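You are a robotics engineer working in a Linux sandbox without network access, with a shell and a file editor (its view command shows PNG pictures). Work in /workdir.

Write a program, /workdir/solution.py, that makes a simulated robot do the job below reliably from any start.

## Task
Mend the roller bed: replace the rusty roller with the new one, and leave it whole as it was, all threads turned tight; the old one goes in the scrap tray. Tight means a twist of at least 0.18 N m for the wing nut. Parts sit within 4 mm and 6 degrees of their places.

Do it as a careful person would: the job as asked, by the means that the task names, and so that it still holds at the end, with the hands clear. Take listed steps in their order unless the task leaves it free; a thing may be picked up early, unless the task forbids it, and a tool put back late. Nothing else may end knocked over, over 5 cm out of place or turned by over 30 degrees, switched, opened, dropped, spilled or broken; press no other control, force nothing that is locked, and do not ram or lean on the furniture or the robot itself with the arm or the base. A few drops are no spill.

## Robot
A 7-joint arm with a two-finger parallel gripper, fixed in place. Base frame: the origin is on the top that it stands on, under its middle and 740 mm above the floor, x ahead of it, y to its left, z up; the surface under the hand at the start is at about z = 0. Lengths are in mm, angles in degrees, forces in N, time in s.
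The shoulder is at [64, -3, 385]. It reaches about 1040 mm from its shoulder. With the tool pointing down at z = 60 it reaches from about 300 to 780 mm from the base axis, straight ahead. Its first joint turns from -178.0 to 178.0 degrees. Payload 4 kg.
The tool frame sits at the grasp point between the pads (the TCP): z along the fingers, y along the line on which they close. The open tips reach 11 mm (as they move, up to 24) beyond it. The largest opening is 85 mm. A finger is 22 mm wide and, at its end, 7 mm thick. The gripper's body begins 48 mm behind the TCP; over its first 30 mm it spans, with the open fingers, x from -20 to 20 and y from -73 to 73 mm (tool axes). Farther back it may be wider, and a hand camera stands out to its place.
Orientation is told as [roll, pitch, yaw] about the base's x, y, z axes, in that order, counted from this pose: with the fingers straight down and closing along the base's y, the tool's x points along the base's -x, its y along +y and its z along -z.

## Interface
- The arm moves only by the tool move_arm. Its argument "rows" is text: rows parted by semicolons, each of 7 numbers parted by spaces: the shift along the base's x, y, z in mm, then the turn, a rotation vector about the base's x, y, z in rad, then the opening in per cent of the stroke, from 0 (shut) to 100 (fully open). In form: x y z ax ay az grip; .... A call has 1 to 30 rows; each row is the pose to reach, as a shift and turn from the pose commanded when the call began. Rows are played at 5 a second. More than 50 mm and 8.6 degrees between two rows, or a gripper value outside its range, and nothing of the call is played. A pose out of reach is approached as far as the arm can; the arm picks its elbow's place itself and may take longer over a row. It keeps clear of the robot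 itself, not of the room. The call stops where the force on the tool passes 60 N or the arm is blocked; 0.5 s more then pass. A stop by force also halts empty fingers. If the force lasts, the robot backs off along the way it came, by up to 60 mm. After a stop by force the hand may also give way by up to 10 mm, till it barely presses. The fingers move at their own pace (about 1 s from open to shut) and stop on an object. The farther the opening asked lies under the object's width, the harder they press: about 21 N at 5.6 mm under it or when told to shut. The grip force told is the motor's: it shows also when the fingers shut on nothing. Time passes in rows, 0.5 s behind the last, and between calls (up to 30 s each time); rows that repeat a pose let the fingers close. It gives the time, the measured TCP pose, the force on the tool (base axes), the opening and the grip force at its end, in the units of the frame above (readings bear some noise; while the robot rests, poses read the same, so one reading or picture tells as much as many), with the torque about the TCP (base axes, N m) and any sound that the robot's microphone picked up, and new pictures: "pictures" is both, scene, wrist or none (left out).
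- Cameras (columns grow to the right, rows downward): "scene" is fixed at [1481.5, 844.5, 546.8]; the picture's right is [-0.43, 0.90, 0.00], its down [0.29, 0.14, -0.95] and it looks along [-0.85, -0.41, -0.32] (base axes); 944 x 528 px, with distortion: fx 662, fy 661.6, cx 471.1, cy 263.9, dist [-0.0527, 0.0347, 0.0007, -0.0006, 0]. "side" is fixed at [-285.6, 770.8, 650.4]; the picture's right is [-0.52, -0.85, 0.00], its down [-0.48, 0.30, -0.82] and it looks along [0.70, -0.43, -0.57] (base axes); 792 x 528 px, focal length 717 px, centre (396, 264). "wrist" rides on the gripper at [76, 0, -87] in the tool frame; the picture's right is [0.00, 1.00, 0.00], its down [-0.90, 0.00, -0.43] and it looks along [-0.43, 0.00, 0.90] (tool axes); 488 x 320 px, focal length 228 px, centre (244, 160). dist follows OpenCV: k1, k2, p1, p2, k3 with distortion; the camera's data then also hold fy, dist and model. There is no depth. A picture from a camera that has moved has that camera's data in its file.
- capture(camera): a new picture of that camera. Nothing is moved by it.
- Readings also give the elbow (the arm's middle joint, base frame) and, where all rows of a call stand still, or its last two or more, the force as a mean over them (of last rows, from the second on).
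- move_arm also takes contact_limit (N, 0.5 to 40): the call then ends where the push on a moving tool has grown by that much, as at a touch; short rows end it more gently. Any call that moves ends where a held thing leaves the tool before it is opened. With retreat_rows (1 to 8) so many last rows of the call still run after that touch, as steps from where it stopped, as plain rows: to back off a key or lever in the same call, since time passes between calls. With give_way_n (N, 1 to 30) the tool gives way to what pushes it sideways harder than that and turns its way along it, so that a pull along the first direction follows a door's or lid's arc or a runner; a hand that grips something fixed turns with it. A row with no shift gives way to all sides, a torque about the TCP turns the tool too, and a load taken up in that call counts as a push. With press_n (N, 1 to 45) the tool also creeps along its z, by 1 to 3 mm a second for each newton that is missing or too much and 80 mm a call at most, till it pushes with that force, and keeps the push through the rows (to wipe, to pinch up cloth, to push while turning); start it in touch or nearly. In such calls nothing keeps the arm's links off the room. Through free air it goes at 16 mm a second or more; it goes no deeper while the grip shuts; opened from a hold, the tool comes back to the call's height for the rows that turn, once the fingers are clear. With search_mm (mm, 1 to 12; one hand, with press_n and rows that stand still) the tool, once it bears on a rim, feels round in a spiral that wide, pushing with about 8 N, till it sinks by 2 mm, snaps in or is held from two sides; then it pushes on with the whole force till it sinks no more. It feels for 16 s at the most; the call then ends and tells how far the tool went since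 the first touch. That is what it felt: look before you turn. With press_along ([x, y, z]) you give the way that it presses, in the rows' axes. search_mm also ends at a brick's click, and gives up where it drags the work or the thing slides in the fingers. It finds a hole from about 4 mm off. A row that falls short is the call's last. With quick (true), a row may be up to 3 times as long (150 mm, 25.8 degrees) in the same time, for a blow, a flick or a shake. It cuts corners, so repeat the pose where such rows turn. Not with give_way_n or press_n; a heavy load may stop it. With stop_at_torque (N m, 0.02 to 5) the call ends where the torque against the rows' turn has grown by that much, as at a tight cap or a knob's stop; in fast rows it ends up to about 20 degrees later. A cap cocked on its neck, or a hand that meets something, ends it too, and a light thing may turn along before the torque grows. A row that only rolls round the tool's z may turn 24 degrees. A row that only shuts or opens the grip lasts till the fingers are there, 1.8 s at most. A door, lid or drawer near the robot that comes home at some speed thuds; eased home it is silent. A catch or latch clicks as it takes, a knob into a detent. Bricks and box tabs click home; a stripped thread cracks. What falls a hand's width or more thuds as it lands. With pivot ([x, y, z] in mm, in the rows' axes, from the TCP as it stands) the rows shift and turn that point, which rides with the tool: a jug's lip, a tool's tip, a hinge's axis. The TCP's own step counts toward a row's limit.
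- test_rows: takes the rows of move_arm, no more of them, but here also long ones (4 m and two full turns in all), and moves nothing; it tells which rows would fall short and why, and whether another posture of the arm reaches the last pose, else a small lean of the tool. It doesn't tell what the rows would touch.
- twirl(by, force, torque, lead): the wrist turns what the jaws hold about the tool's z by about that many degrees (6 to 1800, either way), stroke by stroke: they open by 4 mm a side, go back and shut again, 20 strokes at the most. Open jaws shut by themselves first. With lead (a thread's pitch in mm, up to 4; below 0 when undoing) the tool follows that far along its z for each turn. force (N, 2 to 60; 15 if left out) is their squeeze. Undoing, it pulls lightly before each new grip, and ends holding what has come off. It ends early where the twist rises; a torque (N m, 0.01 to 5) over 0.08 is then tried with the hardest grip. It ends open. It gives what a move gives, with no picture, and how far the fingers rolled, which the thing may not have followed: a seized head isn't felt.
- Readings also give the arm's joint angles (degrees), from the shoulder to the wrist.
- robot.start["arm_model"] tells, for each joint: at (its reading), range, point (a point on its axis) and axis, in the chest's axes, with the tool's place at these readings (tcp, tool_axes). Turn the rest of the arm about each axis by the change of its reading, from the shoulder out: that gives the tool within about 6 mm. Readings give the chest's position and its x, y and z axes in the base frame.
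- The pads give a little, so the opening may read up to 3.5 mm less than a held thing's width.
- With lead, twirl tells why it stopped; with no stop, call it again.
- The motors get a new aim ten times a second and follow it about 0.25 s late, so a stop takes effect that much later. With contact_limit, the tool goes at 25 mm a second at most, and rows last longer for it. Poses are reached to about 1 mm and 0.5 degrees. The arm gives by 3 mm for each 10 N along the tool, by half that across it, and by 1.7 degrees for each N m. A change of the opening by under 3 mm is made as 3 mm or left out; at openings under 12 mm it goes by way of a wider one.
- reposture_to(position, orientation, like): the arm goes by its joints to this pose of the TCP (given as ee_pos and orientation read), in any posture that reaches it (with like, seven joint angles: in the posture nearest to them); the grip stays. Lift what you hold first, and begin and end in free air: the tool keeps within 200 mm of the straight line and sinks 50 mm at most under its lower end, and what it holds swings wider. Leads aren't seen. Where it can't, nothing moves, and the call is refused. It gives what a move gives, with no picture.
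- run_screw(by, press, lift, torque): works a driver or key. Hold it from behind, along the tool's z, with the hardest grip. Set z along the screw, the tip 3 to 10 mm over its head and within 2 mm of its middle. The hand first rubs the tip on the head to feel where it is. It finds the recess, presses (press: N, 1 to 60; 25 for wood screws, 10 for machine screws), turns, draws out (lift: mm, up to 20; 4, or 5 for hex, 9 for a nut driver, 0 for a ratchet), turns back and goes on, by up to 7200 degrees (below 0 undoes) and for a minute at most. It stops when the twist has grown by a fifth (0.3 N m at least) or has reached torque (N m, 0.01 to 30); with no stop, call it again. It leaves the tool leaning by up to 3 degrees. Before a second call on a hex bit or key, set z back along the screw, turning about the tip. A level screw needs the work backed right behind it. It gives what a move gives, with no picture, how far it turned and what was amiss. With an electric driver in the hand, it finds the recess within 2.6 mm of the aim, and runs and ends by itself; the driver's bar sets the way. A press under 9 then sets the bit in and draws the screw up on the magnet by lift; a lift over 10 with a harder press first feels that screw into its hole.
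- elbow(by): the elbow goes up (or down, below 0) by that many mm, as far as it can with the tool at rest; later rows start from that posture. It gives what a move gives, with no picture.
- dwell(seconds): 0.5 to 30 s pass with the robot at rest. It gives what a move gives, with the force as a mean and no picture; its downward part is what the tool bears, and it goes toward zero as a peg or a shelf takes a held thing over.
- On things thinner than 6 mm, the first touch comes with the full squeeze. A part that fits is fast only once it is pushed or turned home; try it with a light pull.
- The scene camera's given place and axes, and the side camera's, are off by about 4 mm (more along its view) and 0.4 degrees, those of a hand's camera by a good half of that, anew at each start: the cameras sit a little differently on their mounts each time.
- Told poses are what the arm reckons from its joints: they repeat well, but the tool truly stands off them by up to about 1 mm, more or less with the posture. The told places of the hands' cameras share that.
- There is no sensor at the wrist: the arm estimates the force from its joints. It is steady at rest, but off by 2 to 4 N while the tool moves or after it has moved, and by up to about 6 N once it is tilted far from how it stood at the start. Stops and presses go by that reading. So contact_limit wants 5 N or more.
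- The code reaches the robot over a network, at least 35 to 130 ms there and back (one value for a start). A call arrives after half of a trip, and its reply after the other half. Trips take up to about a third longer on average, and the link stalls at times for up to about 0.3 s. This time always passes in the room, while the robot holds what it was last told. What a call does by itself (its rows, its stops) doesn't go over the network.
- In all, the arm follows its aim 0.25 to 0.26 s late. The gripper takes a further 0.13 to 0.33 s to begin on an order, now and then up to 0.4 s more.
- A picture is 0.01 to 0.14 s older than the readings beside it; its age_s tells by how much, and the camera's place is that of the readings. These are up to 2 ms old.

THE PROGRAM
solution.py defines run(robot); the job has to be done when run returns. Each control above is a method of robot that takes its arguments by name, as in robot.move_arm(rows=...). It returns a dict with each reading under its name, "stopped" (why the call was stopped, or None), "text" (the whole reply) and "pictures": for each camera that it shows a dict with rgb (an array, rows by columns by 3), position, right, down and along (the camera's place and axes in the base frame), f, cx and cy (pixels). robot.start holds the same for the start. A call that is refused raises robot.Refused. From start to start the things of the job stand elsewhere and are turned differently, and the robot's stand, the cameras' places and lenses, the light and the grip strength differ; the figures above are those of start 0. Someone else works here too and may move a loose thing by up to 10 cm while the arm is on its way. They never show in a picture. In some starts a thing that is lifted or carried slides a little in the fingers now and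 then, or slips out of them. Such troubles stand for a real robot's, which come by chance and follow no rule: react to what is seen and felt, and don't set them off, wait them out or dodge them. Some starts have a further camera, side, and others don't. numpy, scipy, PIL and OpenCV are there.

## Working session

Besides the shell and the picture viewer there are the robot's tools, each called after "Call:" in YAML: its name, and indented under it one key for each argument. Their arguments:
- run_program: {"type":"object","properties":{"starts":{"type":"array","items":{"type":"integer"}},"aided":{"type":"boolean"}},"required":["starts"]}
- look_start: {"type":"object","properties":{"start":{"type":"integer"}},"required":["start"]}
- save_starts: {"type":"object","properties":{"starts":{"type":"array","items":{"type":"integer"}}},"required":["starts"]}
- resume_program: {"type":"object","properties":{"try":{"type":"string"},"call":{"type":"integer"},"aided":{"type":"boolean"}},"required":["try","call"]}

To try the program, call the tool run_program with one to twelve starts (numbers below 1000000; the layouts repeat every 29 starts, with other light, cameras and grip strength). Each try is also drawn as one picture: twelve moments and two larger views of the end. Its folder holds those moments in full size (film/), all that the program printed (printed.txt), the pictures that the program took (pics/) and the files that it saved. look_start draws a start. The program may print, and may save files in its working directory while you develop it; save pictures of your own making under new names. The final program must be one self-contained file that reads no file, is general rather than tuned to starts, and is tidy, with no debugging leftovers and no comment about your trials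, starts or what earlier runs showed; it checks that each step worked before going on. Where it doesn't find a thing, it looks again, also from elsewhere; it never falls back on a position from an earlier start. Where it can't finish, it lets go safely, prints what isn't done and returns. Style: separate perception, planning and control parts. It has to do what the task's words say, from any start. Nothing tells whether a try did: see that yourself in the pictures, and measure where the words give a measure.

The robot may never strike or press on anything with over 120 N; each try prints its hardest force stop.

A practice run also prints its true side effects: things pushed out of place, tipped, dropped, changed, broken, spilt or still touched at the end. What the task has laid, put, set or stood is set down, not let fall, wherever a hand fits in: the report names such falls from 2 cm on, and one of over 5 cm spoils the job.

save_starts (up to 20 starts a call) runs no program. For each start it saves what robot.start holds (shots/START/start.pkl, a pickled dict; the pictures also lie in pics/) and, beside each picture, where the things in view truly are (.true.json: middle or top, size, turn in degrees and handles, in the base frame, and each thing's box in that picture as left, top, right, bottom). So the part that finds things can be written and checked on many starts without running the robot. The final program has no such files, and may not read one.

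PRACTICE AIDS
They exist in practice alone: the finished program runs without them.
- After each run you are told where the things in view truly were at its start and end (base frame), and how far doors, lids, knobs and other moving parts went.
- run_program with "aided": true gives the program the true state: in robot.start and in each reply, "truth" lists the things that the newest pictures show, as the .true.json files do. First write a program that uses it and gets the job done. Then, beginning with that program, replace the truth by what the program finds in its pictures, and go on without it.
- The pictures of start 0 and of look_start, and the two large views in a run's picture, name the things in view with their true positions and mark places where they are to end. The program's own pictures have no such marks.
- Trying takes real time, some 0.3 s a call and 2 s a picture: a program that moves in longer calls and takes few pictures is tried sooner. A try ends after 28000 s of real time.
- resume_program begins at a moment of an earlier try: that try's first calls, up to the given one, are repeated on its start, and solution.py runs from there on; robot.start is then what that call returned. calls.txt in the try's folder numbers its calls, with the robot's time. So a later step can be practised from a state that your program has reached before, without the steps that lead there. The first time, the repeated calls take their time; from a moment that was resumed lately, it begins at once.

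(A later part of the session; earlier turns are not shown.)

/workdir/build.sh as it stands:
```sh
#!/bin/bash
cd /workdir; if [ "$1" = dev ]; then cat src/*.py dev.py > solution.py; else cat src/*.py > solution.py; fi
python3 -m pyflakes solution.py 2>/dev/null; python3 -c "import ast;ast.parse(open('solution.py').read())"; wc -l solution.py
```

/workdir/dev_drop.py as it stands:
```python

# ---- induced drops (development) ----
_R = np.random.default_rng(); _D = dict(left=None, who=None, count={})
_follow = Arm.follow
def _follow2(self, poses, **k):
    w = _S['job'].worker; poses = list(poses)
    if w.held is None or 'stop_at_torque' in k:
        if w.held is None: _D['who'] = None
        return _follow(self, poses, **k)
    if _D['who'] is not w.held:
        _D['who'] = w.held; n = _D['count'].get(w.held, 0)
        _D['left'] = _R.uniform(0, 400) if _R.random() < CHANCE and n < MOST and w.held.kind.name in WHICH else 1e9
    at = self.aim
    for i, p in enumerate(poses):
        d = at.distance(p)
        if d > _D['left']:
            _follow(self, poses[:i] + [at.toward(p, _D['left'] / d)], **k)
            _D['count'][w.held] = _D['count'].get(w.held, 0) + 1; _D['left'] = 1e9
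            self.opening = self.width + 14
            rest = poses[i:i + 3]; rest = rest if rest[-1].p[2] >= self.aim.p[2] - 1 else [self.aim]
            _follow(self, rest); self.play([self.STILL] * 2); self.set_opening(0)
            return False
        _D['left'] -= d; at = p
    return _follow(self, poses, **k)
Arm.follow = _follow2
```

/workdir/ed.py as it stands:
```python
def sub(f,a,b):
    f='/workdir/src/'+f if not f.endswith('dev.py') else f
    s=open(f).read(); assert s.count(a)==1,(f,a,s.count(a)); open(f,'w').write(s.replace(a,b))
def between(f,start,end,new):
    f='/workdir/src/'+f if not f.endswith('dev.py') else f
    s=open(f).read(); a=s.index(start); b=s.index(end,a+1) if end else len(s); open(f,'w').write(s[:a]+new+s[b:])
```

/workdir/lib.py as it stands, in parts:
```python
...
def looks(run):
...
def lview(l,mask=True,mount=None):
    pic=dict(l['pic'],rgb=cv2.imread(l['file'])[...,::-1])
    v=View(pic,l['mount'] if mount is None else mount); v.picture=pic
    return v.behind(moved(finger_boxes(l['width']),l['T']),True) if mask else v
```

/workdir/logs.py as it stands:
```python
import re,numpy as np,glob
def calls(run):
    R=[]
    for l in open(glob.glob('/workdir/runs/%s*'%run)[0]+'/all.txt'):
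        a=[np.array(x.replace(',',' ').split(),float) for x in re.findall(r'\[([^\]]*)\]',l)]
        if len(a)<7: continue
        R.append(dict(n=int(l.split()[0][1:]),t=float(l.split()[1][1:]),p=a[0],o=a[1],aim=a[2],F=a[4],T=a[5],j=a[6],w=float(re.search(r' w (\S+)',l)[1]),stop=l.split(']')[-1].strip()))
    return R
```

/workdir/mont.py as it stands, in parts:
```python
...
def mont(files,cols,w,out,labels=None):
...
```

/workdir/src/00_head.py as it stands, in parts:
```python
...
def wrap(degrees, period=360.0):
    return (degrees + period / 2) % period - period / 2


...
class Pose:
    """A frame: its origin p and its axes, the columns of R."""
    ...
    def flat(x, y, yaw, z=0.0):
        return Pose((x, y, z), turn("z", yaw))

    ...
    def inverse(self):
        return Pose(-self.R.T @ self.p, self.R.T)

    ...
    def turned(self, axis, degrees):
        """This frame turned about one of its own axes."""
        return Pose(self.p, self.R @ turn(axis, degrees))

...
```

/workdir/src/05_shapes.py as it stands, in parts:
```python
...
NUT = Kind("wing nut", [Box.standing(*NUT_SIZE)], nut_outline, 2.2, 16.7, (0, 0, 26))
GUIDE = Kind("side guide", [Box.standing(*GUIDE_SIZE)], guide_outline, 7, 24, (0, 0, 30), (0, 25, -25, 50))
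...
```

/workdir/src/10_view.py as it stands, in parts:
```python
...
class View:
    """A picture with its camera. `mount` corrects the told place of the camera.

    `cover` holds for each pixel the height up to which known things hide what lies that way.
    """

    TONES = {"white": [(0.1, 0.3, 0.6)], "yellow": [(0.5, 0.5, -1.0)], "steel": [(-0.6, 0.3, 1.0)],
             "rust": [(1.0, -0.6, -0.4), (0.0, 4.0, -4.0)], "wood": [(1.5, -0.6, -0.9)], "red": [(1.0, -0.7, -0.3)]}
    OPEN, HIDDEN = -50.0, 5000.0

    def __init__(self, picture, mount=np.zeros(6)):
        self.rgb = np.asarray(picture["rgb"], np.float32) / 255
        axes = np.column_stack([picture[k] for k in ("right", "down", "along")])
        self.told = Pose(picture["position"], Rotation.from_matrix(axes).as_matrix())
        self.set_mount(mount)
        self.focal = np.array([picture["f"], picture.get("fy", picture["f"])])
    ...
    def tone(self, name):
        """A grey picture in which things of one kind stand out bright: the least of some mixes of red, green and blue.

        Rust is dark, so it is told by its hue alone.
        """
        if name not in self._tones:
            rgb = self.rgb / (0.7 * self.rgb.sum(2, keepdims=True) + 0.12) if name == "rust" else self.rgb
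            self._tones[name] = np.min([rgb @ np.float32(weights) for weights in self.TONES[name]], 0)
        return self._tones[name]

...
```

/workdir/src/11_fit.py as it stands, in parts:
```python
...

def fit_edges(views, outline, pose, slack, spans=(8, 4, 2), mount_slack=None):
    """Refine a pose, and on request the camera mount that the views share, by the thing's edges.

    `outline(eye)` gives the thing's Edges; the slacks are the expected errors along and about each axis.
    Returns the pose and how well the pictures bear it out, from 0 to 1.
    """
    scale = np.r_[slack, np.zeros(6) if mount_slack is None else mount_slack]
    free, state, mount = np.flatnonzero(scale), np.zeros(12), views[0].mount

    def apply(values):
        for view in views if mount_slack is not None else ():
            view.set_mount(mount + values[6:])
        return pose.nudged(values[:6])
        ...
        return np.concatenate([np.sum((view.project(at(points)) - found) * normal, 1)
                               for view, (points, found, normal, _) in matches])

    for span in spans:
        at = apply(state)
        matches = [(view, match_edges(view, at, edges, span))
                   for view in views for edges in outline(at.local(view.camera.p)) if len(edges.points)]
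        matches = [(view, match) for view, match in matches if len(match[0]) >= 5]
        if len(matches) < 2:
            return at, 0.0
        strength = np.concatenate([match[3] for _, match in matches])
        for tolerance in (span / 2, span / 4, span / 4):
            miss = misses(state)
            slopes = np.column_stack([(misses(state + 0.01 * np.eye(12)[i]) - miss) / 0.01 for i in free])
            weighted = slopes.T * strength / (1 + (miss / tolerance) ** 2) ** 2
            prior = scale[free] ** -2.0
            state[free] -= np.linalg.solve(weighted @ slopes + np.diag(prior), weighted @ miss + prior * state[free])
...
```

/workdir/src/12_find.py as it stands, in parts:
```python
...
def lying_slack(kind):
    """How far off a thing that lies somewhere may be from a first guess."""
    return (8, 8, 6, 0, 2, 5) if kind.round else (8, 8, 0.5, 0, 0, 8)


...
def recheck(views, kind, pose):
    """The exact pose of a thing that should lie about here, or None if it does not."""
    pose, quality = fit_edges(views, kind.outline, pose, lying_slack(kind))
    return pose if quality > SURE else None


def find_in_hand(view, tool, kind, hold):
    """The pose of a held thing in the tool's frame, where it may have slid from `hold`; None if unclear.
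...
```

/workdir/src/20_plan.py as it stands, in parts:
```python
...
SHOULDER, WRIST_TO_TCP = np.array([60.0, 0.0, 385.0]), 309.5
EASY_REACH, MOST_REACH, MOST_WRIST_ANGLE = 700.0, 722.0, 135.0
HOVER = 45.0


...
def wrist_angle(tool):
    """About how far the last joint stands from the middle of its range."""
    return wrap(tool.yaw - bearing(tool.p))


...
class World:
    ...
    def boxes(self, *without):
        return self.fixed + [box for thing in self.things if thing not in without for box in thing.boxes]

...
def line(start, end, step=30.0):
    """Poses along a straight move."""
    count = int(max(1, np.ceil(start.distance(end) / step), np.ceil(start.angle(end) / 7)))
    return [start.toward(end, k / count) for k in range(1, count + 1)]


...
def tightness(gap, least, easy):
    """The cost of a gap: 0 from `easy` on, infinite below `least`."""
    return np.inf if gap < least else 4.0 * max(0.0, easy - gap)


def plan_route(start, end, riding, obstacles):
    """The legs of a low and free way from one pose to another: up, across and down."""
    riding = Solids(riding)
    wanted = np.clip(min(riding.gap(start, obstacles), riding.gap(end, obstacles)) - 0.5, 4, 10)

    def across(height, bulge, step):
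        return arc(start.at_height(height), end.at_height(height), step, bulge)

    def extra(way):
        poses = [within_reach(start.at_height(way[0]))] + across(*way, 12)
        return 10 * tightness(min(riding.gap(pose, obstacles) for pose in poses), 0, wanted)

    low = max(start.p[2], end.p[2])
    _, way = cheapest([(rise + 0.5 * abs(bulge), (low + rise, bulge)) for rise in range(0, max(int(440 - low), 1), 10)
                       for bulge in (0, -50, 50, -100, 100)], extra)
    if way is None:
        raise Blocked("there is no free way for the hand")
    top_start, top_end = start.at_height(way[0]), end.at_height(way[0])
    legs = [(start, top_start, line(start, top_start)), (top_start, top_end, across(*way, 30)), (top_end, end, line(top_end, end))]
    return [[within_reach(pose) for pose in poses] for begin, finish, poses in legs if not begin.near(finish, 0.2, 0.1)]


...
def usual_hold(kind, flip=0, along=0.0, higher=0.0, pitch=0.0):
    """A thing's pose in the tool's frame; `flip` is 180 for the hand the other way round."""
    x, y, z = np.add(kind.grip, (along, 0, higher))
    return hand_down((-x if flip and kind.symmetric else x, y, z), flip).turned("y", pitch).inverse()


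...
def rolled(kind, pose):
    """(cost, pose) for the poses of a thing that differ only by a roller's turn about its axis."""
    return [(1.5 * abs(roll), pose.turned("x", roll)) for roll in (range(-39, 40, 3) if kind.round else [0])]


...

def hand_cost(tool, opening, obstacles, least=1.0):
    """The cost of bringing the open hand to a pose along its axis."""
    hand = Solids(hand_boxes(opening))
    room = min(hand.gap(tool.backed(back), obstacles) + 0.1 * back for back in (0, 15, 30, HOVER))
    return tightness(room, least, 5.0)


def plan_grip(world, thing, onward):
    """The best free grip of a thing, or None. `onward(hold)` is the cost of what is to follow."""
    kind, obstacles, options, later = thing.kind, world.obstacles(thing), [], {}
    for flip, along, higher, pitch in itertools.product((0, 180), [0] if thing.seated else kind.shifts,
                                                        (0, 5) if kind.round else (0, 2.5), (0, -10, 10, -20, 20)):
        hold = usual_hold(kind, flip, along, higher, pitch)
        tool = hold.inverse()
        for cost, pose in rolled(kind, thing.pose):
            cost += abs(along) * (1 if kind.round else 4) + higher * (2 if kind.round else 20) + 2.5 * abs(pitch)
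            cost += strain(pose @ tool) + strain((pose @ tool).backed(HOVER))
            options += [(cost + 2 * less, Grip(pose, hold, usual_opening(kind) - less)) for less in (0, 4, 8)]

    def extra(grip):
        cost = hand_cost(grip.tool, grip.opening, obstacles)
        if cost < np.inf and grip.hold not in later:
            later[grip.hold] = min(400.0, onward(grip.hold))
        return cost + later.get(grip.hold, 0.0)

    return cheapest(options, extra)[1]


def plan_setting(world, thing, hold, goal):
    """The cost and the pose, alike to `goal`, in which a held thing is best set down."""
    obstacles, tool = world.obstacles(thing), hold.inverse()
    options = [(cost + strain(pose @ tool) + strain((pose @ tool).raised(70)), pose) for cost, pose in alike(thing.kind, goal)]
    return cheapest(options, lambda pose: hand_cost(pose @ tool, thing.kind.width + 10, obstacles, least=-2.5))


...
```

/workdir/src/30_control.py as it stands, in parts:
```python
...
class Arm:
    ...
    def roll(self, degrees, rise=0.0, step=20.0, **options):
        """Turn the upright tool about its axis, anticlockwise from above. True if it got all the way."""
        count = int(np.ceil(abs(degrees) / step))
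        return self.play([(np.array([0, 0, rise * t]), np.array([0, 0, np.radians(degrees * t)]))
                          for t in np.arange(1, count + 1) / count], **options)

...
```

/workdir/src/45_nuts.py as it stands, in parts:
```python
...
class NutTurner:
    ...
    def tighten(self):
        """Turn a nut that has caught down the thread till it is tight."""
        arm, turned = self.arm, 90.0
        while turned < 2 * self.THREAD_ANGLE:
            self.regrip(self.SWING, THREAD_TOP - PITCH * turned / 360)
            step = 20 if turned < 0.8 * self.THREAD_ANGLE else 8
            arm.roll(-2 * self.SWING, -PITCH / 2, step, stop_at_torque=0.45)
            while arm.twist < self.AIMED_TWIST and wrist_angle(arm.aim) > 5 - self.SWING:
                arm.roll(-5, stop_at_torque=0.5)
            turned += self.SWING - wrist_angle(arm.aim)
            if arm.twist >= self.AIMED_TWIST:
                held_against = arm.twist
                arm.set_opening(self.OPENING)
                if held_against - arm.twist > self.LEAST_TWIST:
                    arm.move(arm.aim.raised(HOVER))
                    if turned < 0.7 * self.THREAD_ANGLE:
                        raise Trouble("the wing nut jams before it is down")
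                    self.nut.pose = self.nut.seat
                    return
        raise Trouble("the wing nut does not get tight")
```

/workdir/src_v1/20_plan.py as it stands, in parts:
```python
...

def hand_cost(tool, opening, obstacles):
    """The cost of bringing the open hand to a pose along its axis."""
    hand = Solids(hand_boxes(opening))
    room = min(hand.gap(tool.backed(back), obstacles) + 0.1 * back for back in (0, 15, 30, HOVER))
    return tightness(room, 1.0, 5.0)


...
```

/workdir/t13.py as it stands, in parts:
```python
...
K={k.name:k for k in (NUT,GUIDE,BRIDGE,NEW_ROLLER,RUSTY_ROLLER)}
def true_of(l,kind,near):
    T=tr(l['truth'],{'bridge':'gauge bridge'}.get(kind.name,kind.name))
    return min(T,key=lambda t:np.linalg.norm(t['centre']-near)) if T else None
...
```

View /workdir/v/a.png

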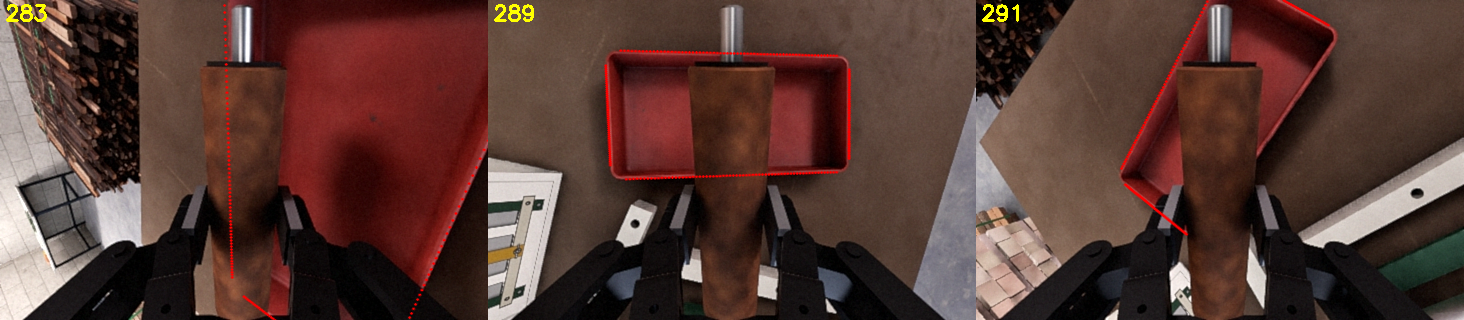

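```bash
cd /workdir && python3 - <<'E'
from ed import *
sub('11_fit.py','def fit_edges(views, outline, pose, slack, spans=(8, 4, 2), mount_slack=None):','def fit_edges(views, outline, pose, slack, spans=(8, 4, 2), mount_slack=None, fewest=2):')
sub('11_fit.py','''    Returns the pose and how well the pictures bear it out, from 0 to 1.''','''    Returns the pose and how well the pictures bear it out, from 0 to 1; 0 with under `fewest` Edges in sight.''')
sub('11_fit.py','if len(matches) < 2:','if len(matches) < fewest:')
sub('12_find.py','fit_edges(views, kind.outline, pose, lying_slack(kind))','fit_edges(views, kind.outline, pose, lying_slack(kind), fewest=1)')
sub('20_plan.py','''    legs = [(start, top_start, line(start, top_start)), (top_start, top_end, across(*way, 30)), (top_end, end, line(top_end, end))]
''','''    down = line(top_end, end, 30 if np.linalg.norm((end.p - SHOULDER)[:2]) < FAR_OUT else 6)
    legs = [(start, top_start, line(start, top_start)), (top_start, top_end, across(*way, 30)), (top_end, end, down)]
''')
sub('20_plan.py','''HOVER = 45.0
''','''FAR_OUT = 730.0         # beyond this the arm brakes badly on its way down
HOVER = 45.0
''')
sub('20_plan.py','''def hand_cost(tool, opening, obstacles, least=1.0):
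    """The cost of bringing the open hand to a pose along its axis."""''','''def hand_cost(tool, opening, obstacles):
    """The cost of bringing the open hand to a pose along its axis. Its boxes are generous, so at a pinch they may touch."""''')
sub('20_plan.py','''    return tightness(room, least, 5.0)''','''    return tightness(room, -2.5, 5.0) + 100 * max(0.0, 1.0 - room)''')
sub('20_plan.py','obstacles, least=-2.5))','obstacles))')
sub('20_plan.py','''    for flip, along, higher, pitch in itertools.product((0, 180), [0] if thing.seated else kind.shifts,
                                                        (0, 5) if kind.round else (0, 2.5), (0, -10, 10, -20, 20)):
        hold = usual_hold(kind, flip, along, higher, pitch)
        tool = hold.inverse()
        for cost, pose in rolled(kind, thing.pose):
''','''    for flip, askew, along, higher, pitch in itertools.product(
            (0, 180), (0, -15, 15, -30, 30) if kind is NUT else (0,), (0,) if thing.seated else kind.shifts,
            (0, 5) if kind.round else (0, 2.5), (0, -10, 10, -20, 20)):
        hold = usual_hold(kind, flip, along, higher, pitch).turned("z", askew)
        tool = hold.inverse()
        for cost, pose in rolled(kind, thing.pose):
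            cost += 1.5 * abs(askew)
''')
sub('45_nuts.py','arm.roll(-5, stop_at_torque=0.5)','arm.roll(-6 if arm.twist < 0.25 else -3)')
sub('45_nuts.py','''            while arm.twist < self.AIMED_TWIST and wrist_angle(arm.aim) > 5 - self.SWING:''','''            while arm.twist < self.AIMED_TWIST and wrist_angle(arm.aim) > 3 - self.SWING:''')
E
cat > t17.py <<'E'
from lib import *
from t13 import K,true_of
import sys,lib
np.set_printoptions(precision=1,suppress=True,linewidth=200)
_f=fit_edges; Q=[0]
def ff(*a,**k):
    r=_f(*a,**k); Q[0]=max(Q[0],r[1]); return r
lib.fit_edges=ff
def test(name,runs='02[14-9]*',verbose=False):
  R=[]
  for d in sorted(glob.glob('runs/'+runs)):
    if not os.path.exists(d+'/looks.pkl'): continue
    last=None; hold=None
    for l in looks(os.path.basename(d)).values():
        if l['held']!=name: hold=None; continue
        k=K[name]; t=true_of(l,k,l['T'].p); v=lview(l)
        if t is None or (not k.round and t['tilt']>45): continue
        if hold is None:
            P=Pose.flat(*t['centre'][:2],t['yaw']+(0 if k in (NUT,GUIDE) else 90),t['centre'][2]-(0 if k.round else k.boxes[0].high[2]/2))
            H=l['T']@Pose(*l['hold'])
            if abs(wrap(P.yaw-H.yaw))>90: P=P.turned('z',180)
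            hold=l['T'].inverse()@P
            if k.round: hold=Pose(hold.p,Pose(*l['hold']).R); hold=l['T'].inverse()@(l['T']@hold).turned('y',np.degrees(np.arcsin((l['T']@hold).R[2,0])))
        Q[0]=0; h=find_in_hand(v,l['T'],k,hold)
        if h:
            hold=h; P=l['T']@h; c=P((0,0,0 if k.round else k.boxes[0].high[2]/2)); e=l['T'].R.T@(c-t['centre']); y=wrap(P.yaw-t['yaw']-(0 if k in (NUT,GUIDE) else 90),180)
            R.append([Q[0],*e,y,np.degrees(np.arcsin(P.R[2,0]))])
            if verbose and (abs(e).max()>2.5 or abs(R[-1][-1])>3): print(d[5:],l['n'],np.array(R[-1]),t['tilt'])
        else: R.append([Q[0]]+[np.nan]*5)
  A=np.array(R); print(name,len(A),'fail',np.isnan(A[:,2]).sum(),'mean',np.nanmean(A,0),'sd',np.nanstd(A,0),'max',np.nanmax(abs(A),0))
if __name__=='__main__':
  for n in sys.argv[1:]: test(n)
E
python3 t17.py "rusty roller" "new roller" "side guide" bridge
```

```text
rusty roller 67 fail 0 mean [ 0.9  0.4 -0.4 -1.1  0.2 -2.2] sd [0.1 0.7 0.8 2.  1.5 5.8] max [ 1.   2.   1.8  4.1  6.1 23. ]
new roller 20 fail 0 mean [ 0.9 -0.6 -0.2 -0.1 -0.1 -0. ] sd [0.1 0.9 0.7 0.6 0.2 0.4] max [1.  2.3 1.2 2.1 0.6 1.2]
side guide 95 fail 0 mean [ 1.  -0.3 -0.1 -0.  -0.1 -0.1] sd [0.1 0.8 0.6 0.4 0.2 0.1] max [1.  1.7 1.5 1.  0.7 0.6]
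bridge 42 fail 0 mean [ 1.  -0.3  0.1  0.1 -0.1 -0.1] sd [0.  0.7 0.4 1.  0.2 0.5] max [1.  1.5 1.1 2.1 0.5 1.3]
```

```bash
cd /workdir && python3 - <<'E'
from t17 import *
def mk(a,b,gain,blur=0):
    def tone(self,name):
        if name not in self._tones:
            s=self.rgb.sum(2,keepdims=True)
            if blur: s=cv2.GaussianBlur(s,(0,0),blur)[...,None]
            rgb=self.rgb/(a*s+b)*gain
            self._tones[name]=np.min([rgb@np.float32(w) for w in self.TONES[name]],0)
        return self._tones[name]
    View.tone=tone
for args in ((0,1,1),(0,1,2),(0,1,3),(.7,.5,2),(.7,.12,1,3),(.7,.2,1.3,5)):
    mk(*args); print(args,end=' '); test('rusty roller')
E
```

```text
(0, 1, 1) rusty roller 67 fail 13 mean [ 0.8  0.2 -0.3  0.1  0.2 -2.6] sd [0.1 0.6 0.6 1.2 1.7 6.3] max [ 1.   1.6  1.6  3.4  6.2 23.7]
(0, 1, 2) rusty roller 67 fail 0 mean [ 0.9  0.2 -0.5 -0.   0.1 -2.2] sd [0.  0.5 0.7 0.9 1.5 5.7] max [ 1.   1.6  1.7  2.   5.9 22.3]
(0, 1, 3) rusty roller 67 fail 0 mean [ 1.   0.2 -0.5 -0.1  0.1 -2.2] sd [0.  0.5 0.7 0.8 1.5 5.7] max [ 1.   1.6  1.7  2.   6.  22.4]
(0.7, 0.5, 2) rusty roller 67 fail 0 mean [ 0.9  0.4 -0.4 -0.7  0.2 -2.4] sd [0.  0.5 0.8 1.7 1.5 5.7] max [ 1.   1.9  1.7  3.6  6.1 23. ]
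(0.7, 0.12, 1, 3) rusty roller 67 fail 0 mean [ 0.9  0.3 -0.5 -0.3  0.2 -2.4] sd [0.  0.6 0.7 1.3 1.5 5.8] max [ 1.   2.1  1.7  4.7  6.1 23.9]
(0.7, 0.2, 1.3, 5) rusty roller 67 fail 0 mean [ 0.9  0.2 -0.5 -0.2  0.1 -2.3] sd [0.  0.5 0.7 1.  1.5 5.7] max [ 1.   1.7  1.7  2.2  5.9 22.3]
```

```bash
cd /workdir && python3 - <<'E'
from ed import *
sub('10_view.py','''            rgb = self.rgb / (0.7 * self.rgb.sum(2, keepdims=True) + 0.12) if name == "rust" else self.rgb
            self._tones[name] = np.min([rgb @ np.float32(weights) for weights in self.TONES[name]], 0)
''','''            self._tones[name] = np.min([self.rgb @ np.float32(weights) for weights in self.TONES[name]], 0)
''')
sub('10_view.py','''"""A grey picture in which things of one kind stand out bright: the least of some mixes of red, green and blue.

        Rust is dark, so it is told by its hue alone.
        """''','''"""A grey picture in which things of one kind stand out bright: the least of some mixes of red, green and blue."""''')
sub('10_view.py','"rust": [(1.0, -0.6, -0.4), (0.0, 4.0, -4.0)]','"rust": [(2.5, -1.5, -1.0), (0.0, 10.0, -10.0)]')
E
python3 - <<'E'
from t17 import *
test('rusty roller',verbose=True)
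E
python3 t16.py rusty; ./build.sh dev
```

```text
024_start9 286 [  1.   -0.1  -0.6   0.7   5.5 -21.4] 25
024_start9 289 [  0.9  -0.1  -0.4   1.3   5.4 -21.9] 25
024_start9 291 [  0.9   1.    0.1   1.4  -2.9 -16.5] 18
024_start9 381 [  1.   -0.2   0.4   0.2   5.8 -21.8] 26
024_start9 384 [  0.9  -0.2   0.1   1.4   5.9 -22.2] 26
024_start9 387 [  0.9   0.8   0.    1.3  -2.6 -16.1] 17
024_start9 453 [ 0.9  0.4 -1.3  0.3  0.4 -3.6] 9
024_start9 456 [ 1.  -0.3 -1.  -0.2  0.5 -4.2] 9
rusty roller 67 fail 0 mean [ 1.   0.2 -0.5 -0.1  0.1 -2.2] sd [0.  0.5 0.7 0.8 1.5 5.7] max [ 1.   1.6  1.7  2.   5.9 22.2]
oller 10 z 33.0 t 20 | q0.90  e[-2.  3. -8.] t0 | q0.92  e[0. 1. 1.] t7 0 0
oller 15 z 37.0 t 126 | q0.93  e[-0.  0. -9.] t0 | q0.99  e[-0.  1. -1.] t13 0 1
oller 17 z 47.0 t 7 | q0.99  e[ 1. -1. -5.] t0 | q0.98  e[ 1. -0. -1.] t0 0 0
2012 solution.py
```

```bash
cd /workdir && cat > drop.sh <<'E'
#!/bin/bash
# usage: drop.sh chance most which
./build.sh dev >/dev/null; echo "CHANCE, MOST, WHICH = $1, $2, '$3'" >> solution.py; cat dev_drop.py >> solution.py
E
chmod +x drop.sh; ./drop.sh 0.4 1 "side guide bridge wing nut"
```

```text
(no output)
```

Call:
run_program:
  starts: [9,1,3,4,6,7]
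  aided: true

```text
start 9: the program ran to its end; ended at 1038 s after 582 calls; force stops 0; side effects: none; picture: runs/025_start9/film.png
truly, at the start (base frame, mm): roller middle [454.0, -80.0, 47.0], turned 0.0 degrees; roller middle [518.0, -80.0, 47.0], turned 0.0 degrees; new roller middle [477.0, 92.0, 19.0], turned -106.0 degrees; roller middle [646.0, -80.0, 47.0], turned 0.0 degrees; side guide middle [550.0, -175.0, 68.0], turned 0.0 degrees; side guide middle [550.0, 15.0, 68.0], turned 0.0 degrees; gauge bridge middle [550.0, -80.0, 97.0], turned 0.0 degrees; wing nut middle [550.0, -175.0, 123.0], turned 0.0 degrees; wing nut middle [550.0, 15.0, 123.0], turned 0.0 degrees; rusty roller middle [582.0, -80.0, 47.0], turned 0.0 degrees; bed scrap top [934.0, 35.0, 4.0], turned 18.0 degrees
truly, at the end (base frame, mm): roller middle [454.0, -80.0, 47.0], turned 0.0 degrees; roller middle [518.0, -80.0, 47.0], turned 0.0 degrees; new roller middle [582.0, -81.0, 47.0], turned 180.0 degrees; roller middle [646.0, -80.0, 47.0], turned 0.0 degrees; side guide middle [551.0, -176.0, 68.0], turned 0.0 degrees; side guide middle [551.0, 14.0, 68.0], turned 0.0 degrees; gauge bridge middle [551.0, -81.0, 97.0], turned 0.0 degrees; wing nut middle [550.0, -175.0, 123.0], turned 26.0 degrees; wing nut middle [550.0, 15.0, 123.0], turned -139.0 degrees; rusty roller middle [975.0, 49.0, 23.0], turned 18.0 degrees; bed scrap top [934.0, 35.0, 4.0], turned 18.0 degrees; leaflet middle [601.0, 289.0, 133.0], turned 3.0 degrees
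The roller bed is mended.
back #265; locate rusty roller #266; DROP side guide i #312 z165; back #312; locate side guide #314; DROP wing nut is  #483 z166; back #483; locate wing nut #485; back #580 calls 583 t 1037.6

start 1: the program ran to its end; ended at 482 s after 222 calls; force stops 0; side effects: none; picture: runs/025_start1/film.png
truly, at the start (base frame, mm): roller middle [271.0, 371.0, 47.0], turned 45.0 degrees; roller middle [317.0, 416.0, 47.0], turned 45.0 degrees; new roller middle [161.0, 288.0, 27.0], turned 45.0 degrees; roller middle [407.0, 506.0, 47.0], turned 45.0 degrees; side guide middle [407.0, 371.0, 68.0], turned 45.0 degrees; side guide middle [272.0, 506.0, 68.0], turned 45.0 degrees; gauge bridge middle [339.0, 438.0, 97.0], turned 45.0 degrees; wing nut middle [407.0, 371.0, 123.0], turned 45.0 degrees; wing nut middle [272.0, 506.0, 123.0], turned 45.0 degrees; rusty roller middle [362.0, 461.0, 47.0], turned 45.0 degrees; bed scrap top [469.0, 721.0, 4.0], turned 20.0 degrees
truly, at the end (base frame, mm): roller middle [271.0, 371.0, 47.0], turned 45.0 degrees; roller middle [317.0, 416.0, 47.0], turned 45.0 degrees; new roller middle [161.0, 288.0, 27.0], turned 45.0 degrees; roller middle [407.0, 506.0, 47.0], turned 45.0 degrees; side guide middle [407.0, 371.0, 68.0], turned 45.0 degrees; side guide middle [272.0, 506.0, 68.0], turned 45.0 degrees; gauge bridge middle [339.0, 438.0, 97.0], turned 45.0 degrees; wing nut middle [489.0, 362.0, 11.0], turned 136.0 degrees; wing nut middle [351.0, 503.0, 8.0], turned 131.0 degrees; rusty roller middle [363.0, 462.0, 47.0], turned 45.0 degrees; bed scrap top [469.0, 721.0, 4.0], turned 20.0 degrees; leaflet middle [27.0, 558.0, 133.0], turned 41.0 degrees; scrap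 tray middle [469.0, 721.0, 20.0], turned 20.0 degrees
Stopped: the hand cannot get at the wing nut. Not done: take off a wing nut; take off the bridge; take off a side guide; take off a side guide; lay the rusty roller in the scrap tray; fit the new roller; put back a side guide; put back a side guide; put back the bridge; turn a wing nut on and tight; turn a wing nut on and tight.
DROP wing nut is  #185 z165; back #185; locate wing nut #187; stand_up wing nut #220; back #220 calls 223 t 482.1

start 3: the program ran to its end; ended at 988 s after 576 calls; force stops 0; side effects: none; picture: runs/025_start3/film.png
truly, at the start (base frame, mm): roller middle [342.0, 300.0, 47.0], turned 45.0 degrees; roller middle [387.0, 345.0, 47.0], turned 45.0 degrees; new roller middle [232.0, 217.0, 27.0], turned 45.0 degrees; roller middle [478.0, 436.0, 47.0], turned 45.0 degrees; side guide middle [477.0, 301.0, 68.0], turned 45.0 degrees; side guide middle [343.0, 435.0, 68.0], turned 45.0 degrees; gauge bridge middle [410.0, 368.0, 97.0], turned 45.0 degrees; wing nut middle [477.0, 301.0, 123.0], turned 45.0 degrees; wing nut middle [343.0, 435.0, 123.0], turned 45.0 degrees; rusty roller middle [433.0, 390.0, 47.0], turned 45.0 degrees; bed scrap top [597.0, 575.0, 4.0], turned 33.0 degrees
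truly, at the end (base frame, mm): roller middle [342.0, 300.0, 47.0], turned 45.0 degrees; roller middle [387.0, 345.0, 47.0], turned 45.0 degrees; new roller middle [434.0, 390.0, 47.0], turned 45.0 degrees; roller middle [478.0, 436.0, 47.0], turned 45.0 degrees; side guide middle [478.0, 301.0, 68.0], turned 45.0 degrees; side guide middle [343.0, 434.0, 68.0], turned 45.0 degrees; gauge bridge middle [410.0, 368.0, 97.0], turned 45.0 degrees; wing nut middle [477.0, 301.0, 123.0], turned 68.0 degrees; wing nut middle [343.0, 435.0, 123.0], turned 101.0 degrees; rusty roller middle [596.0, 575.0, 23.0], turned 33.0 degrees; bed scrap top [597.0, 575.0, 4.0], turned 33.0 degrees; leaflet middle [252.0, 656.0, 133.0], turned 44.0 degrees; scrap tray middle [597.0, 575.0, 20.0], turned 33.0 degrees
The roller bed is mended.
DROP wing nut is  #181 z164; back #181; locate wing nut #183; DROP side guide i #261 z163; back #261; locate side guide #263; DROP bridge is no #370 z178; back #370; locate bridge #372; back #574 calls 577 t 987.5

start 4: the program ran to its end; ended at 951 s after 572 calls; force stops 0; side effects: none; picture: runs/025_start4/film.png
truly, at the start (base frame, mm): roller middle [546.0, 380.0, 47.0], turned 180.0 degrees; roller middle [482.0, 380.0, 47.0], turned 180.0 degrees; new roller middle [683.0, 360.0, 27.0], turned 180.0 degrees; roller middle [354.0, 380.0, 47.0], turned 180.0 degrees; side guide middle [450.0, 475.0, 68.0], turned -180.0 degrees; side guide middle [450.0, 285.0, 68.0], turned -180.0 degrees; gauge bridge middle [450.0, 380.0, 97.0], turned -180.0 degrees; wing nut middle [450.0, 475.0, 123.0], turned -180.0 degrees; wing nut middle [450.0, 285.0, 123.0], turned -180.0 degrees; rusty roller middle [418.0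, 380.0, 47.0], turned 180.0 degrees; bed scrap top [130.0, 292.0, 4.0], turned 151.0 degrees; scrap tray middle [130.0, 292.0, 20.0], turned 151.0 degrees
truly, at the end (base frame, mm): roller middle [546.0, 380.0, 47.0], turned 180.0 degrees; roller middle [482.0, 380.0, 47.0], turned 180.0 degrees; new roller middle [418.0, 380.0, 47.0], turned -180.0 degrees; roller middle [354.0, 380.0, 47.0], turned 180.0 degrees; side guide middle [451.0, 475.0, 68.0], turned -180.0 degrees; side guide middle [450.0, 286.0, 68.0], turned -180.0 degrees; gauge bridge middle [450.0, 381.0, 97.0], turned 180.0 degrees; wing nut middle [450.0, 475.0, 123.0], turned -76.0 degrees; wing nut middle [450.0, 285.0, 123.0], turned -94.0 degrees; rusty roller middle [139.0, 302.0, 23.0], turned 141.0 degrees; bed scrap top [130.0, 292.0, 4.0], turned 151.0 degrees; scrap tray middle [130.0, 292.0, 20.0], turned 151.0 degrees; leaflet middle [533.0, 64.0, 133.0], turned -177.0 degrees
The roller bed is mended.
DROP wing nut is  #190 z40; back #190; locate wing nut #192; DROP new roller i #286 z176; back #286; locate new roller #288; DROP new roller i #307 z95; back #307; locate new roller #309; back #570 calls 573 t 951.4

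start 6: the program ran to its end; ended at 606 s after 341 calls; force stops 0; side effects: none; picture: runs/025_start6/film.png
truly, at the start (base frame, mm): roller middle [236.0, 335.0, 47.0], turned 45.0 degrees; roller middle [281.0, 380.0, 47.0], turned 45.0 degrees; new roller middle [126.0, 253.0, 27.0], turned 45.0 degrees; roller middle [372.0, 471.0, 47.0], turned 45.0 degrees; side guide middle [371.0, 336.0, 68.0], turned 45.0 degrees; side guide middle [237.0, 470.0, 68.0], turned 45.0 degrees; gauge bridge middle [304.0, 403.0, 97.0], turned 45.0 degrees; wing nut middle [371.0, 336.0, 123.0], turned 45.0 degrees; wing nut middle [237.0, 470.0, 123.0], turned 45.0 degrees; rusty roller middle [327.0, 426.0, 47.0], turned 45.0 degrees; bed scrap top [436.0, 699.0, 4.0], turned 33.0 degrees
truly, at the end (base frame, mm): roller middle [236.0, 335.0, 47.0], turned 45.0 degrees; roller middle [281.0, 380.0, 47.0], turned 45.0 degrees; new roller middle [327.0, 425.0, 47.0], turned 45.0 degrees; roller middle [372.0, 471.0, 47.0], turned 45.0 degrees; side guide middle [110.0, 512.0, 14.0], turned 45.0 degrees; side guide middle [164.0, 615.0, 14.0], turned 45.0 degrees; gauge bridge middle [453.0, 519.0, 15.0], turned 45.0 degrees; wing nut middle [452.0, 327.0, 11.0], turned 116.0 degrees; wing nut middle [252.0, 551.0, 11.0], turned 134.0 degrees; rusty roller middle [435.0, 698.0, 23.0], turned 33.0 degrees; bed scrap top [436.0, 699.0, 4.0], turned 33.0 degrees; leaflet middle [-7.0, 624.0, 133.0], turned 48.0 degrees
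Stopped: the hand cannot get at the side guide. Not done: put back a side guide; put back a side guide; put back the bridge; turn a wing nut on and tight; turn a wing nut on and tight.
DROP wing nut is  #102 z57; back #102; locate wing nut #104; DROP wing nut is  #194 z165; back #194; back #203; DROP side guide i #272 z161; back #272; locate side guide #274; back #329; locate side guide #330; back #339 calls 342 t 605.7

start 7: the program ran to its end; ended at 1220 s after 732 calls; force stops 0; side effects: none; picture: runs/025_start7/film.png
truly, at the start (base frame, mm): roller middle [655.0, -117.0, 47.0], turned 135.0 degrees; roller middle [610.0, -72.0, 47.0], turned 135.0 degrees; new roller middle [737.0, -228.0, 27.0], turned 135.0 degrees; roller middle [519.0, 19.0, 47.0], turned 135.0 degrees; side guide middle [654.0, 18.0, 68.0], turned 135.0 degrees; side guide middle [520.0, -116.0, 68.0], turned 135.0 degrees; gauge bridge middle [587.0, -49.0, 97.0], turned 135.0 degrees; wing nut middle [654.0, 18.0, 123.0], turned 135.0 degrees; wing nut middle [520.0, -116.0, 123.0], turned 135.0 degrees; rusty roller middle [564.0, -27.0, 47.0], turned 135.0 degrees; bed scrap top [317.0, 143.0, 4.0], turned 144.0 degrees; scrap tray middle [317.0, 143.0, 20.0], turned 144.0 degrees
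truly, at the end (base frame, mm): roller middle [655.0, -117.0, 47.0], turned 135.0 degrees; roller middle [610.0, -72.0, 47.0], turned 135.0 degrees; new roller middle [565.0, -25.0, 47.0], turned 135.0 degrees; roller middle [519.0, 19.0, 47.0], turned 135.0 degrees; side guide middle [655.0, 18.0, 68.0], turned 135.0 degrees; side guide middle [521.0, -116.0, 68.0], turned 135.0 degrees; gauge bridge middle [587.0, -48.0, 97.0], turned 135.0 degrees; wing nut middle [654.0, 18.0, 123.0], turned -133.0 degrees; wing nut middle [439.0, -101.0, 11.0], turned -135.0 degrees; rusty roller middle [314.0, 144.0, 23.0], turned 144.0 degrees; bed scrap top [316.0, 143.0, 4.0], turned 144.0 degrees; leaflet middle [293.0, -245.0, 133.0], turned 138.0 degrees; scrap tray middle [316.0, 143.0, 20.0], turned 144.0 degrees
Stopped: the wing nut is not where it should be. Not done: turn a wing nut on and tight.
DROP wing nut is  #104 z165; back #104; locate wing nut #106; back #124; locate wing nut #125; DROP wing nut is  #240 z115; back #240; locate wing nut #242; DROP wing nut is  #262 z60; back #262; locate wing nut #264; DROP side guide i #325 z52; back #325; locate side guide #327; DROP side guide i #411 z166; back #411; locate side guide #413; back #576; locate wing nut #577; back #593; locate wing nut #594; back #610; locate wing nut #611; back #627; locate wing nut #628; back #644; locate wing nut #645; back #661; locate wing nut #662; back #678; locate wing nut #679; back #695; locate wing nut #696; back #712; locate wing nut #713; back #729; back #730 calls 733 t 1220.2
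```

```bash
cd /workdir && head -13 runs/025_start6/log.txt | cut -c1-130; tail -16 runs/025_start6/log.txt | cut -c1-150; awk '/#56[0-9]/{f=1} f' runs/025_start7/log.txt | head -34 | cut -c1-170; grep -A8 "locate wing nut #106" runs/025_start7/log.txt | cut -c1-170;  grep -B8 "locate wing nut #125" runs/025_start7/log.txt | cut -c1-170
```

```text
> survey  #0
  = [304.3 403.2   0. ][ 0.   0.  45.1] mount [ 0.3 -0.9 -0.5  0.1 -0.2 -0. ]
    wing nut [371.5 336.1 112. ][ 0.   0.  45.1] -> [452.3 327.2   0. ][  0.    0.  135.1]
    wing nut [237.  470.3 112. ][ 0.   0.  45.1] -> [252.3 551.2   0. ][  0.    0.  135.1]
    side guide [371.5 336.1  54. ][ 0.   0.  45.1] -> [164.3 535.2   0. ][ 0.   0.  45.1]
    side guide [237.  470.3  54. ][ 0.   0.  45.1] -> [164.3 615.2   0. ][ 0.   0.  45.1]
    bridge [304.3 403.2  82. ][  0.    0.  135.1] -> [452.3 519.2   0. ][  0.    0.  135.1]
    rusty roller [326.9 425.8  47. ][  0.    0.  135.1] -> None
    leaflet [ 63.9 560.9   0.2][ 0.   0.  48.1] -> None
    scrap tray [436.2 699.    0.4][  0.    0.  123.1] -> None
    new roller [125.1 252.1  24.9][ -0.    0.2 135.1] -> None
    roller rest [126.7 253.1  -0.1][  0.    0.  135.2] -> None
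> remove wing nut #18
    = None
  > see_again new roller #323
    = q0.94 [-0.7  0.1  0. ][ 0.  -0.8 -0.1] ERR [0.3 0.3 0.1] yaw -0.1 tilt 15
> fit side guide #324
  > take side guide #324
    still_there #329 False q0.05 [164.3 535.7   0. ][ 0.  0. 45.] ERR [54.3 23.7  0. ] yaw 0.0 tilt 0
    ! Lost('the side guide is not where it should be')
  ! Lost('the side guide is not where it should be')
> back_off  #329
> locate side guide #330
  =  [110.2 512.5  -0.2][ 0.   0.  44.8] ERR [ 0.2  0.5 -0.2] yaw -0.2 tilt 0
> fit side guide #339
  > take side guide #339
    ! Trouble('the hand cannot get at the side guide')
  ! Trouble('the hand cannot get at the side guide')
> back_off  #339
    grip #563 [-0.5  0.4 26.5] w15.6
    #564 t959 [653.8  18.5 139. ] F [0.8, -0.9, -1.5] Tz 0.04 w 16.0 stopped in row 9: the torque grew by the amount asked; the commanded pose is now the measured one 
    = None
> fasten wing nut #569
  > put_on  #569
    > bring  #569
      > take wing nut #569
        still_there #573 True q1.00 [ 439.5 -101.1    0. ][ 0.   0.  44.6] ERR [ 0.5 -0.1 -0.1] yaw -0.4 tilt 0
        still_there #576 False q0.00 [ 439.5 -101.1    0. ][ 0.   0.  44.6] ERR [ 0.5 -0.1 -0.1] yaw -0.4 tilt 0
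        ! Lost('the wing nut is not where it should be')
      ! Lost('the wing nut is not where it should be')
    ! Lost('the wing nut is not where it should be')
  ! Lost('the wing nut is not where it should be')
> back_off  #576
> felt_on_stud  #577
  = False
> locate wing nut #577
  =  [ 438.2 -101.6    0.1][ 0.   0.  45.6] ERR [-0.8 -0.6 -0.1] yaw 0.6 tilt 0
> fasten wing nut #586
  > put_on  #586
    > bring  #586
      > take wing nut #586
        still_there #590 True q1.00 [ 438.4 -101.8    0.1][ 0.   0.  45.7] ERR [-0.6 -0.8 -0.1] yaw 0.7 tilt 0
        still_there #593 False q0.00 [ 438.4 -101.8    0.1][ 0.   0.  45.7] ERR [-0.6 -0.8 -0.1] yaw 0.7 tilt 0
        ! Lost('the wing nut is not where it should be')
      ! Lost('the wing nut is not where it should be')
    ! Lost('the wing nut is not where it should be')
  ! Lost('the wing nut is not where it should be')
> back_off  #593
> felt_on_stud  #594
  = False
> locate wing nut #594
  =  [ 438.6 -101.7    0. ][ 0.   0.  45.9] ERR [-0.4 -0.7 -0.1] yaw 0.9 tilt 0
> fasten wing nut #603
> locate wing nut #106
  =  [669.5  82.1  -0.1][ 0.   0.  43.4] ERR [-0.5  0.1 -0.3] yaw 1.4 tilt 0
> remove wing nut #117
  > take wing nut #117
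    still_there #121 True q0.80 [669.6  82.3  -0.1][ 0.   0.  42.1] ERR [-0.4  0.3 -0.2] yaw 0.1 tilt 0
    still_there #124 False q0.68 [669.6  82.3  -0.1][ 0.   0.  42.1] ERR [-0.4  0.3 -0.2] yaw 0.1 tilt 0
    ! Lost('the wing nut is not where it should be')
  ! Lost('the wing nut is not where it should be')
> back_off  #124
  > take wing nut #117
    still_there #121 True q0.80 [669.6  82.3  -0.1][ 0.   0.  42.1] ERR [-0.4  0.3 -0.2] yaw 0.1 tilt 0
    still_there #124 False q0.68 [669.6  82.3  -0.1][ 0.   0.  42.1] ERR [-0.4  0.3 -0.2] yaw 0.1 tilt 0
    ! Lost('the wing nut is not where it should be')
  ! Lost('the wing nut is not where it should be')
> back_off  #124
> felt_on_stud  #125
  = False
> locate wing nut #125
```

```bash
cd /workdir && python3 - <<'E'
from lib import *
L=looks('025_start7'); M=looks('025_start6')
ims=[cv2.imread(L[n]['file']) for n in (573,576,121,124)]+[cv2.imread(M[n]['file']) for n in sorted(M)[-2:]]
mont.mont(ims,3,488,'v/a.png',[573,576,121,124,'a','b'])
E
```

```text
(no output)
```

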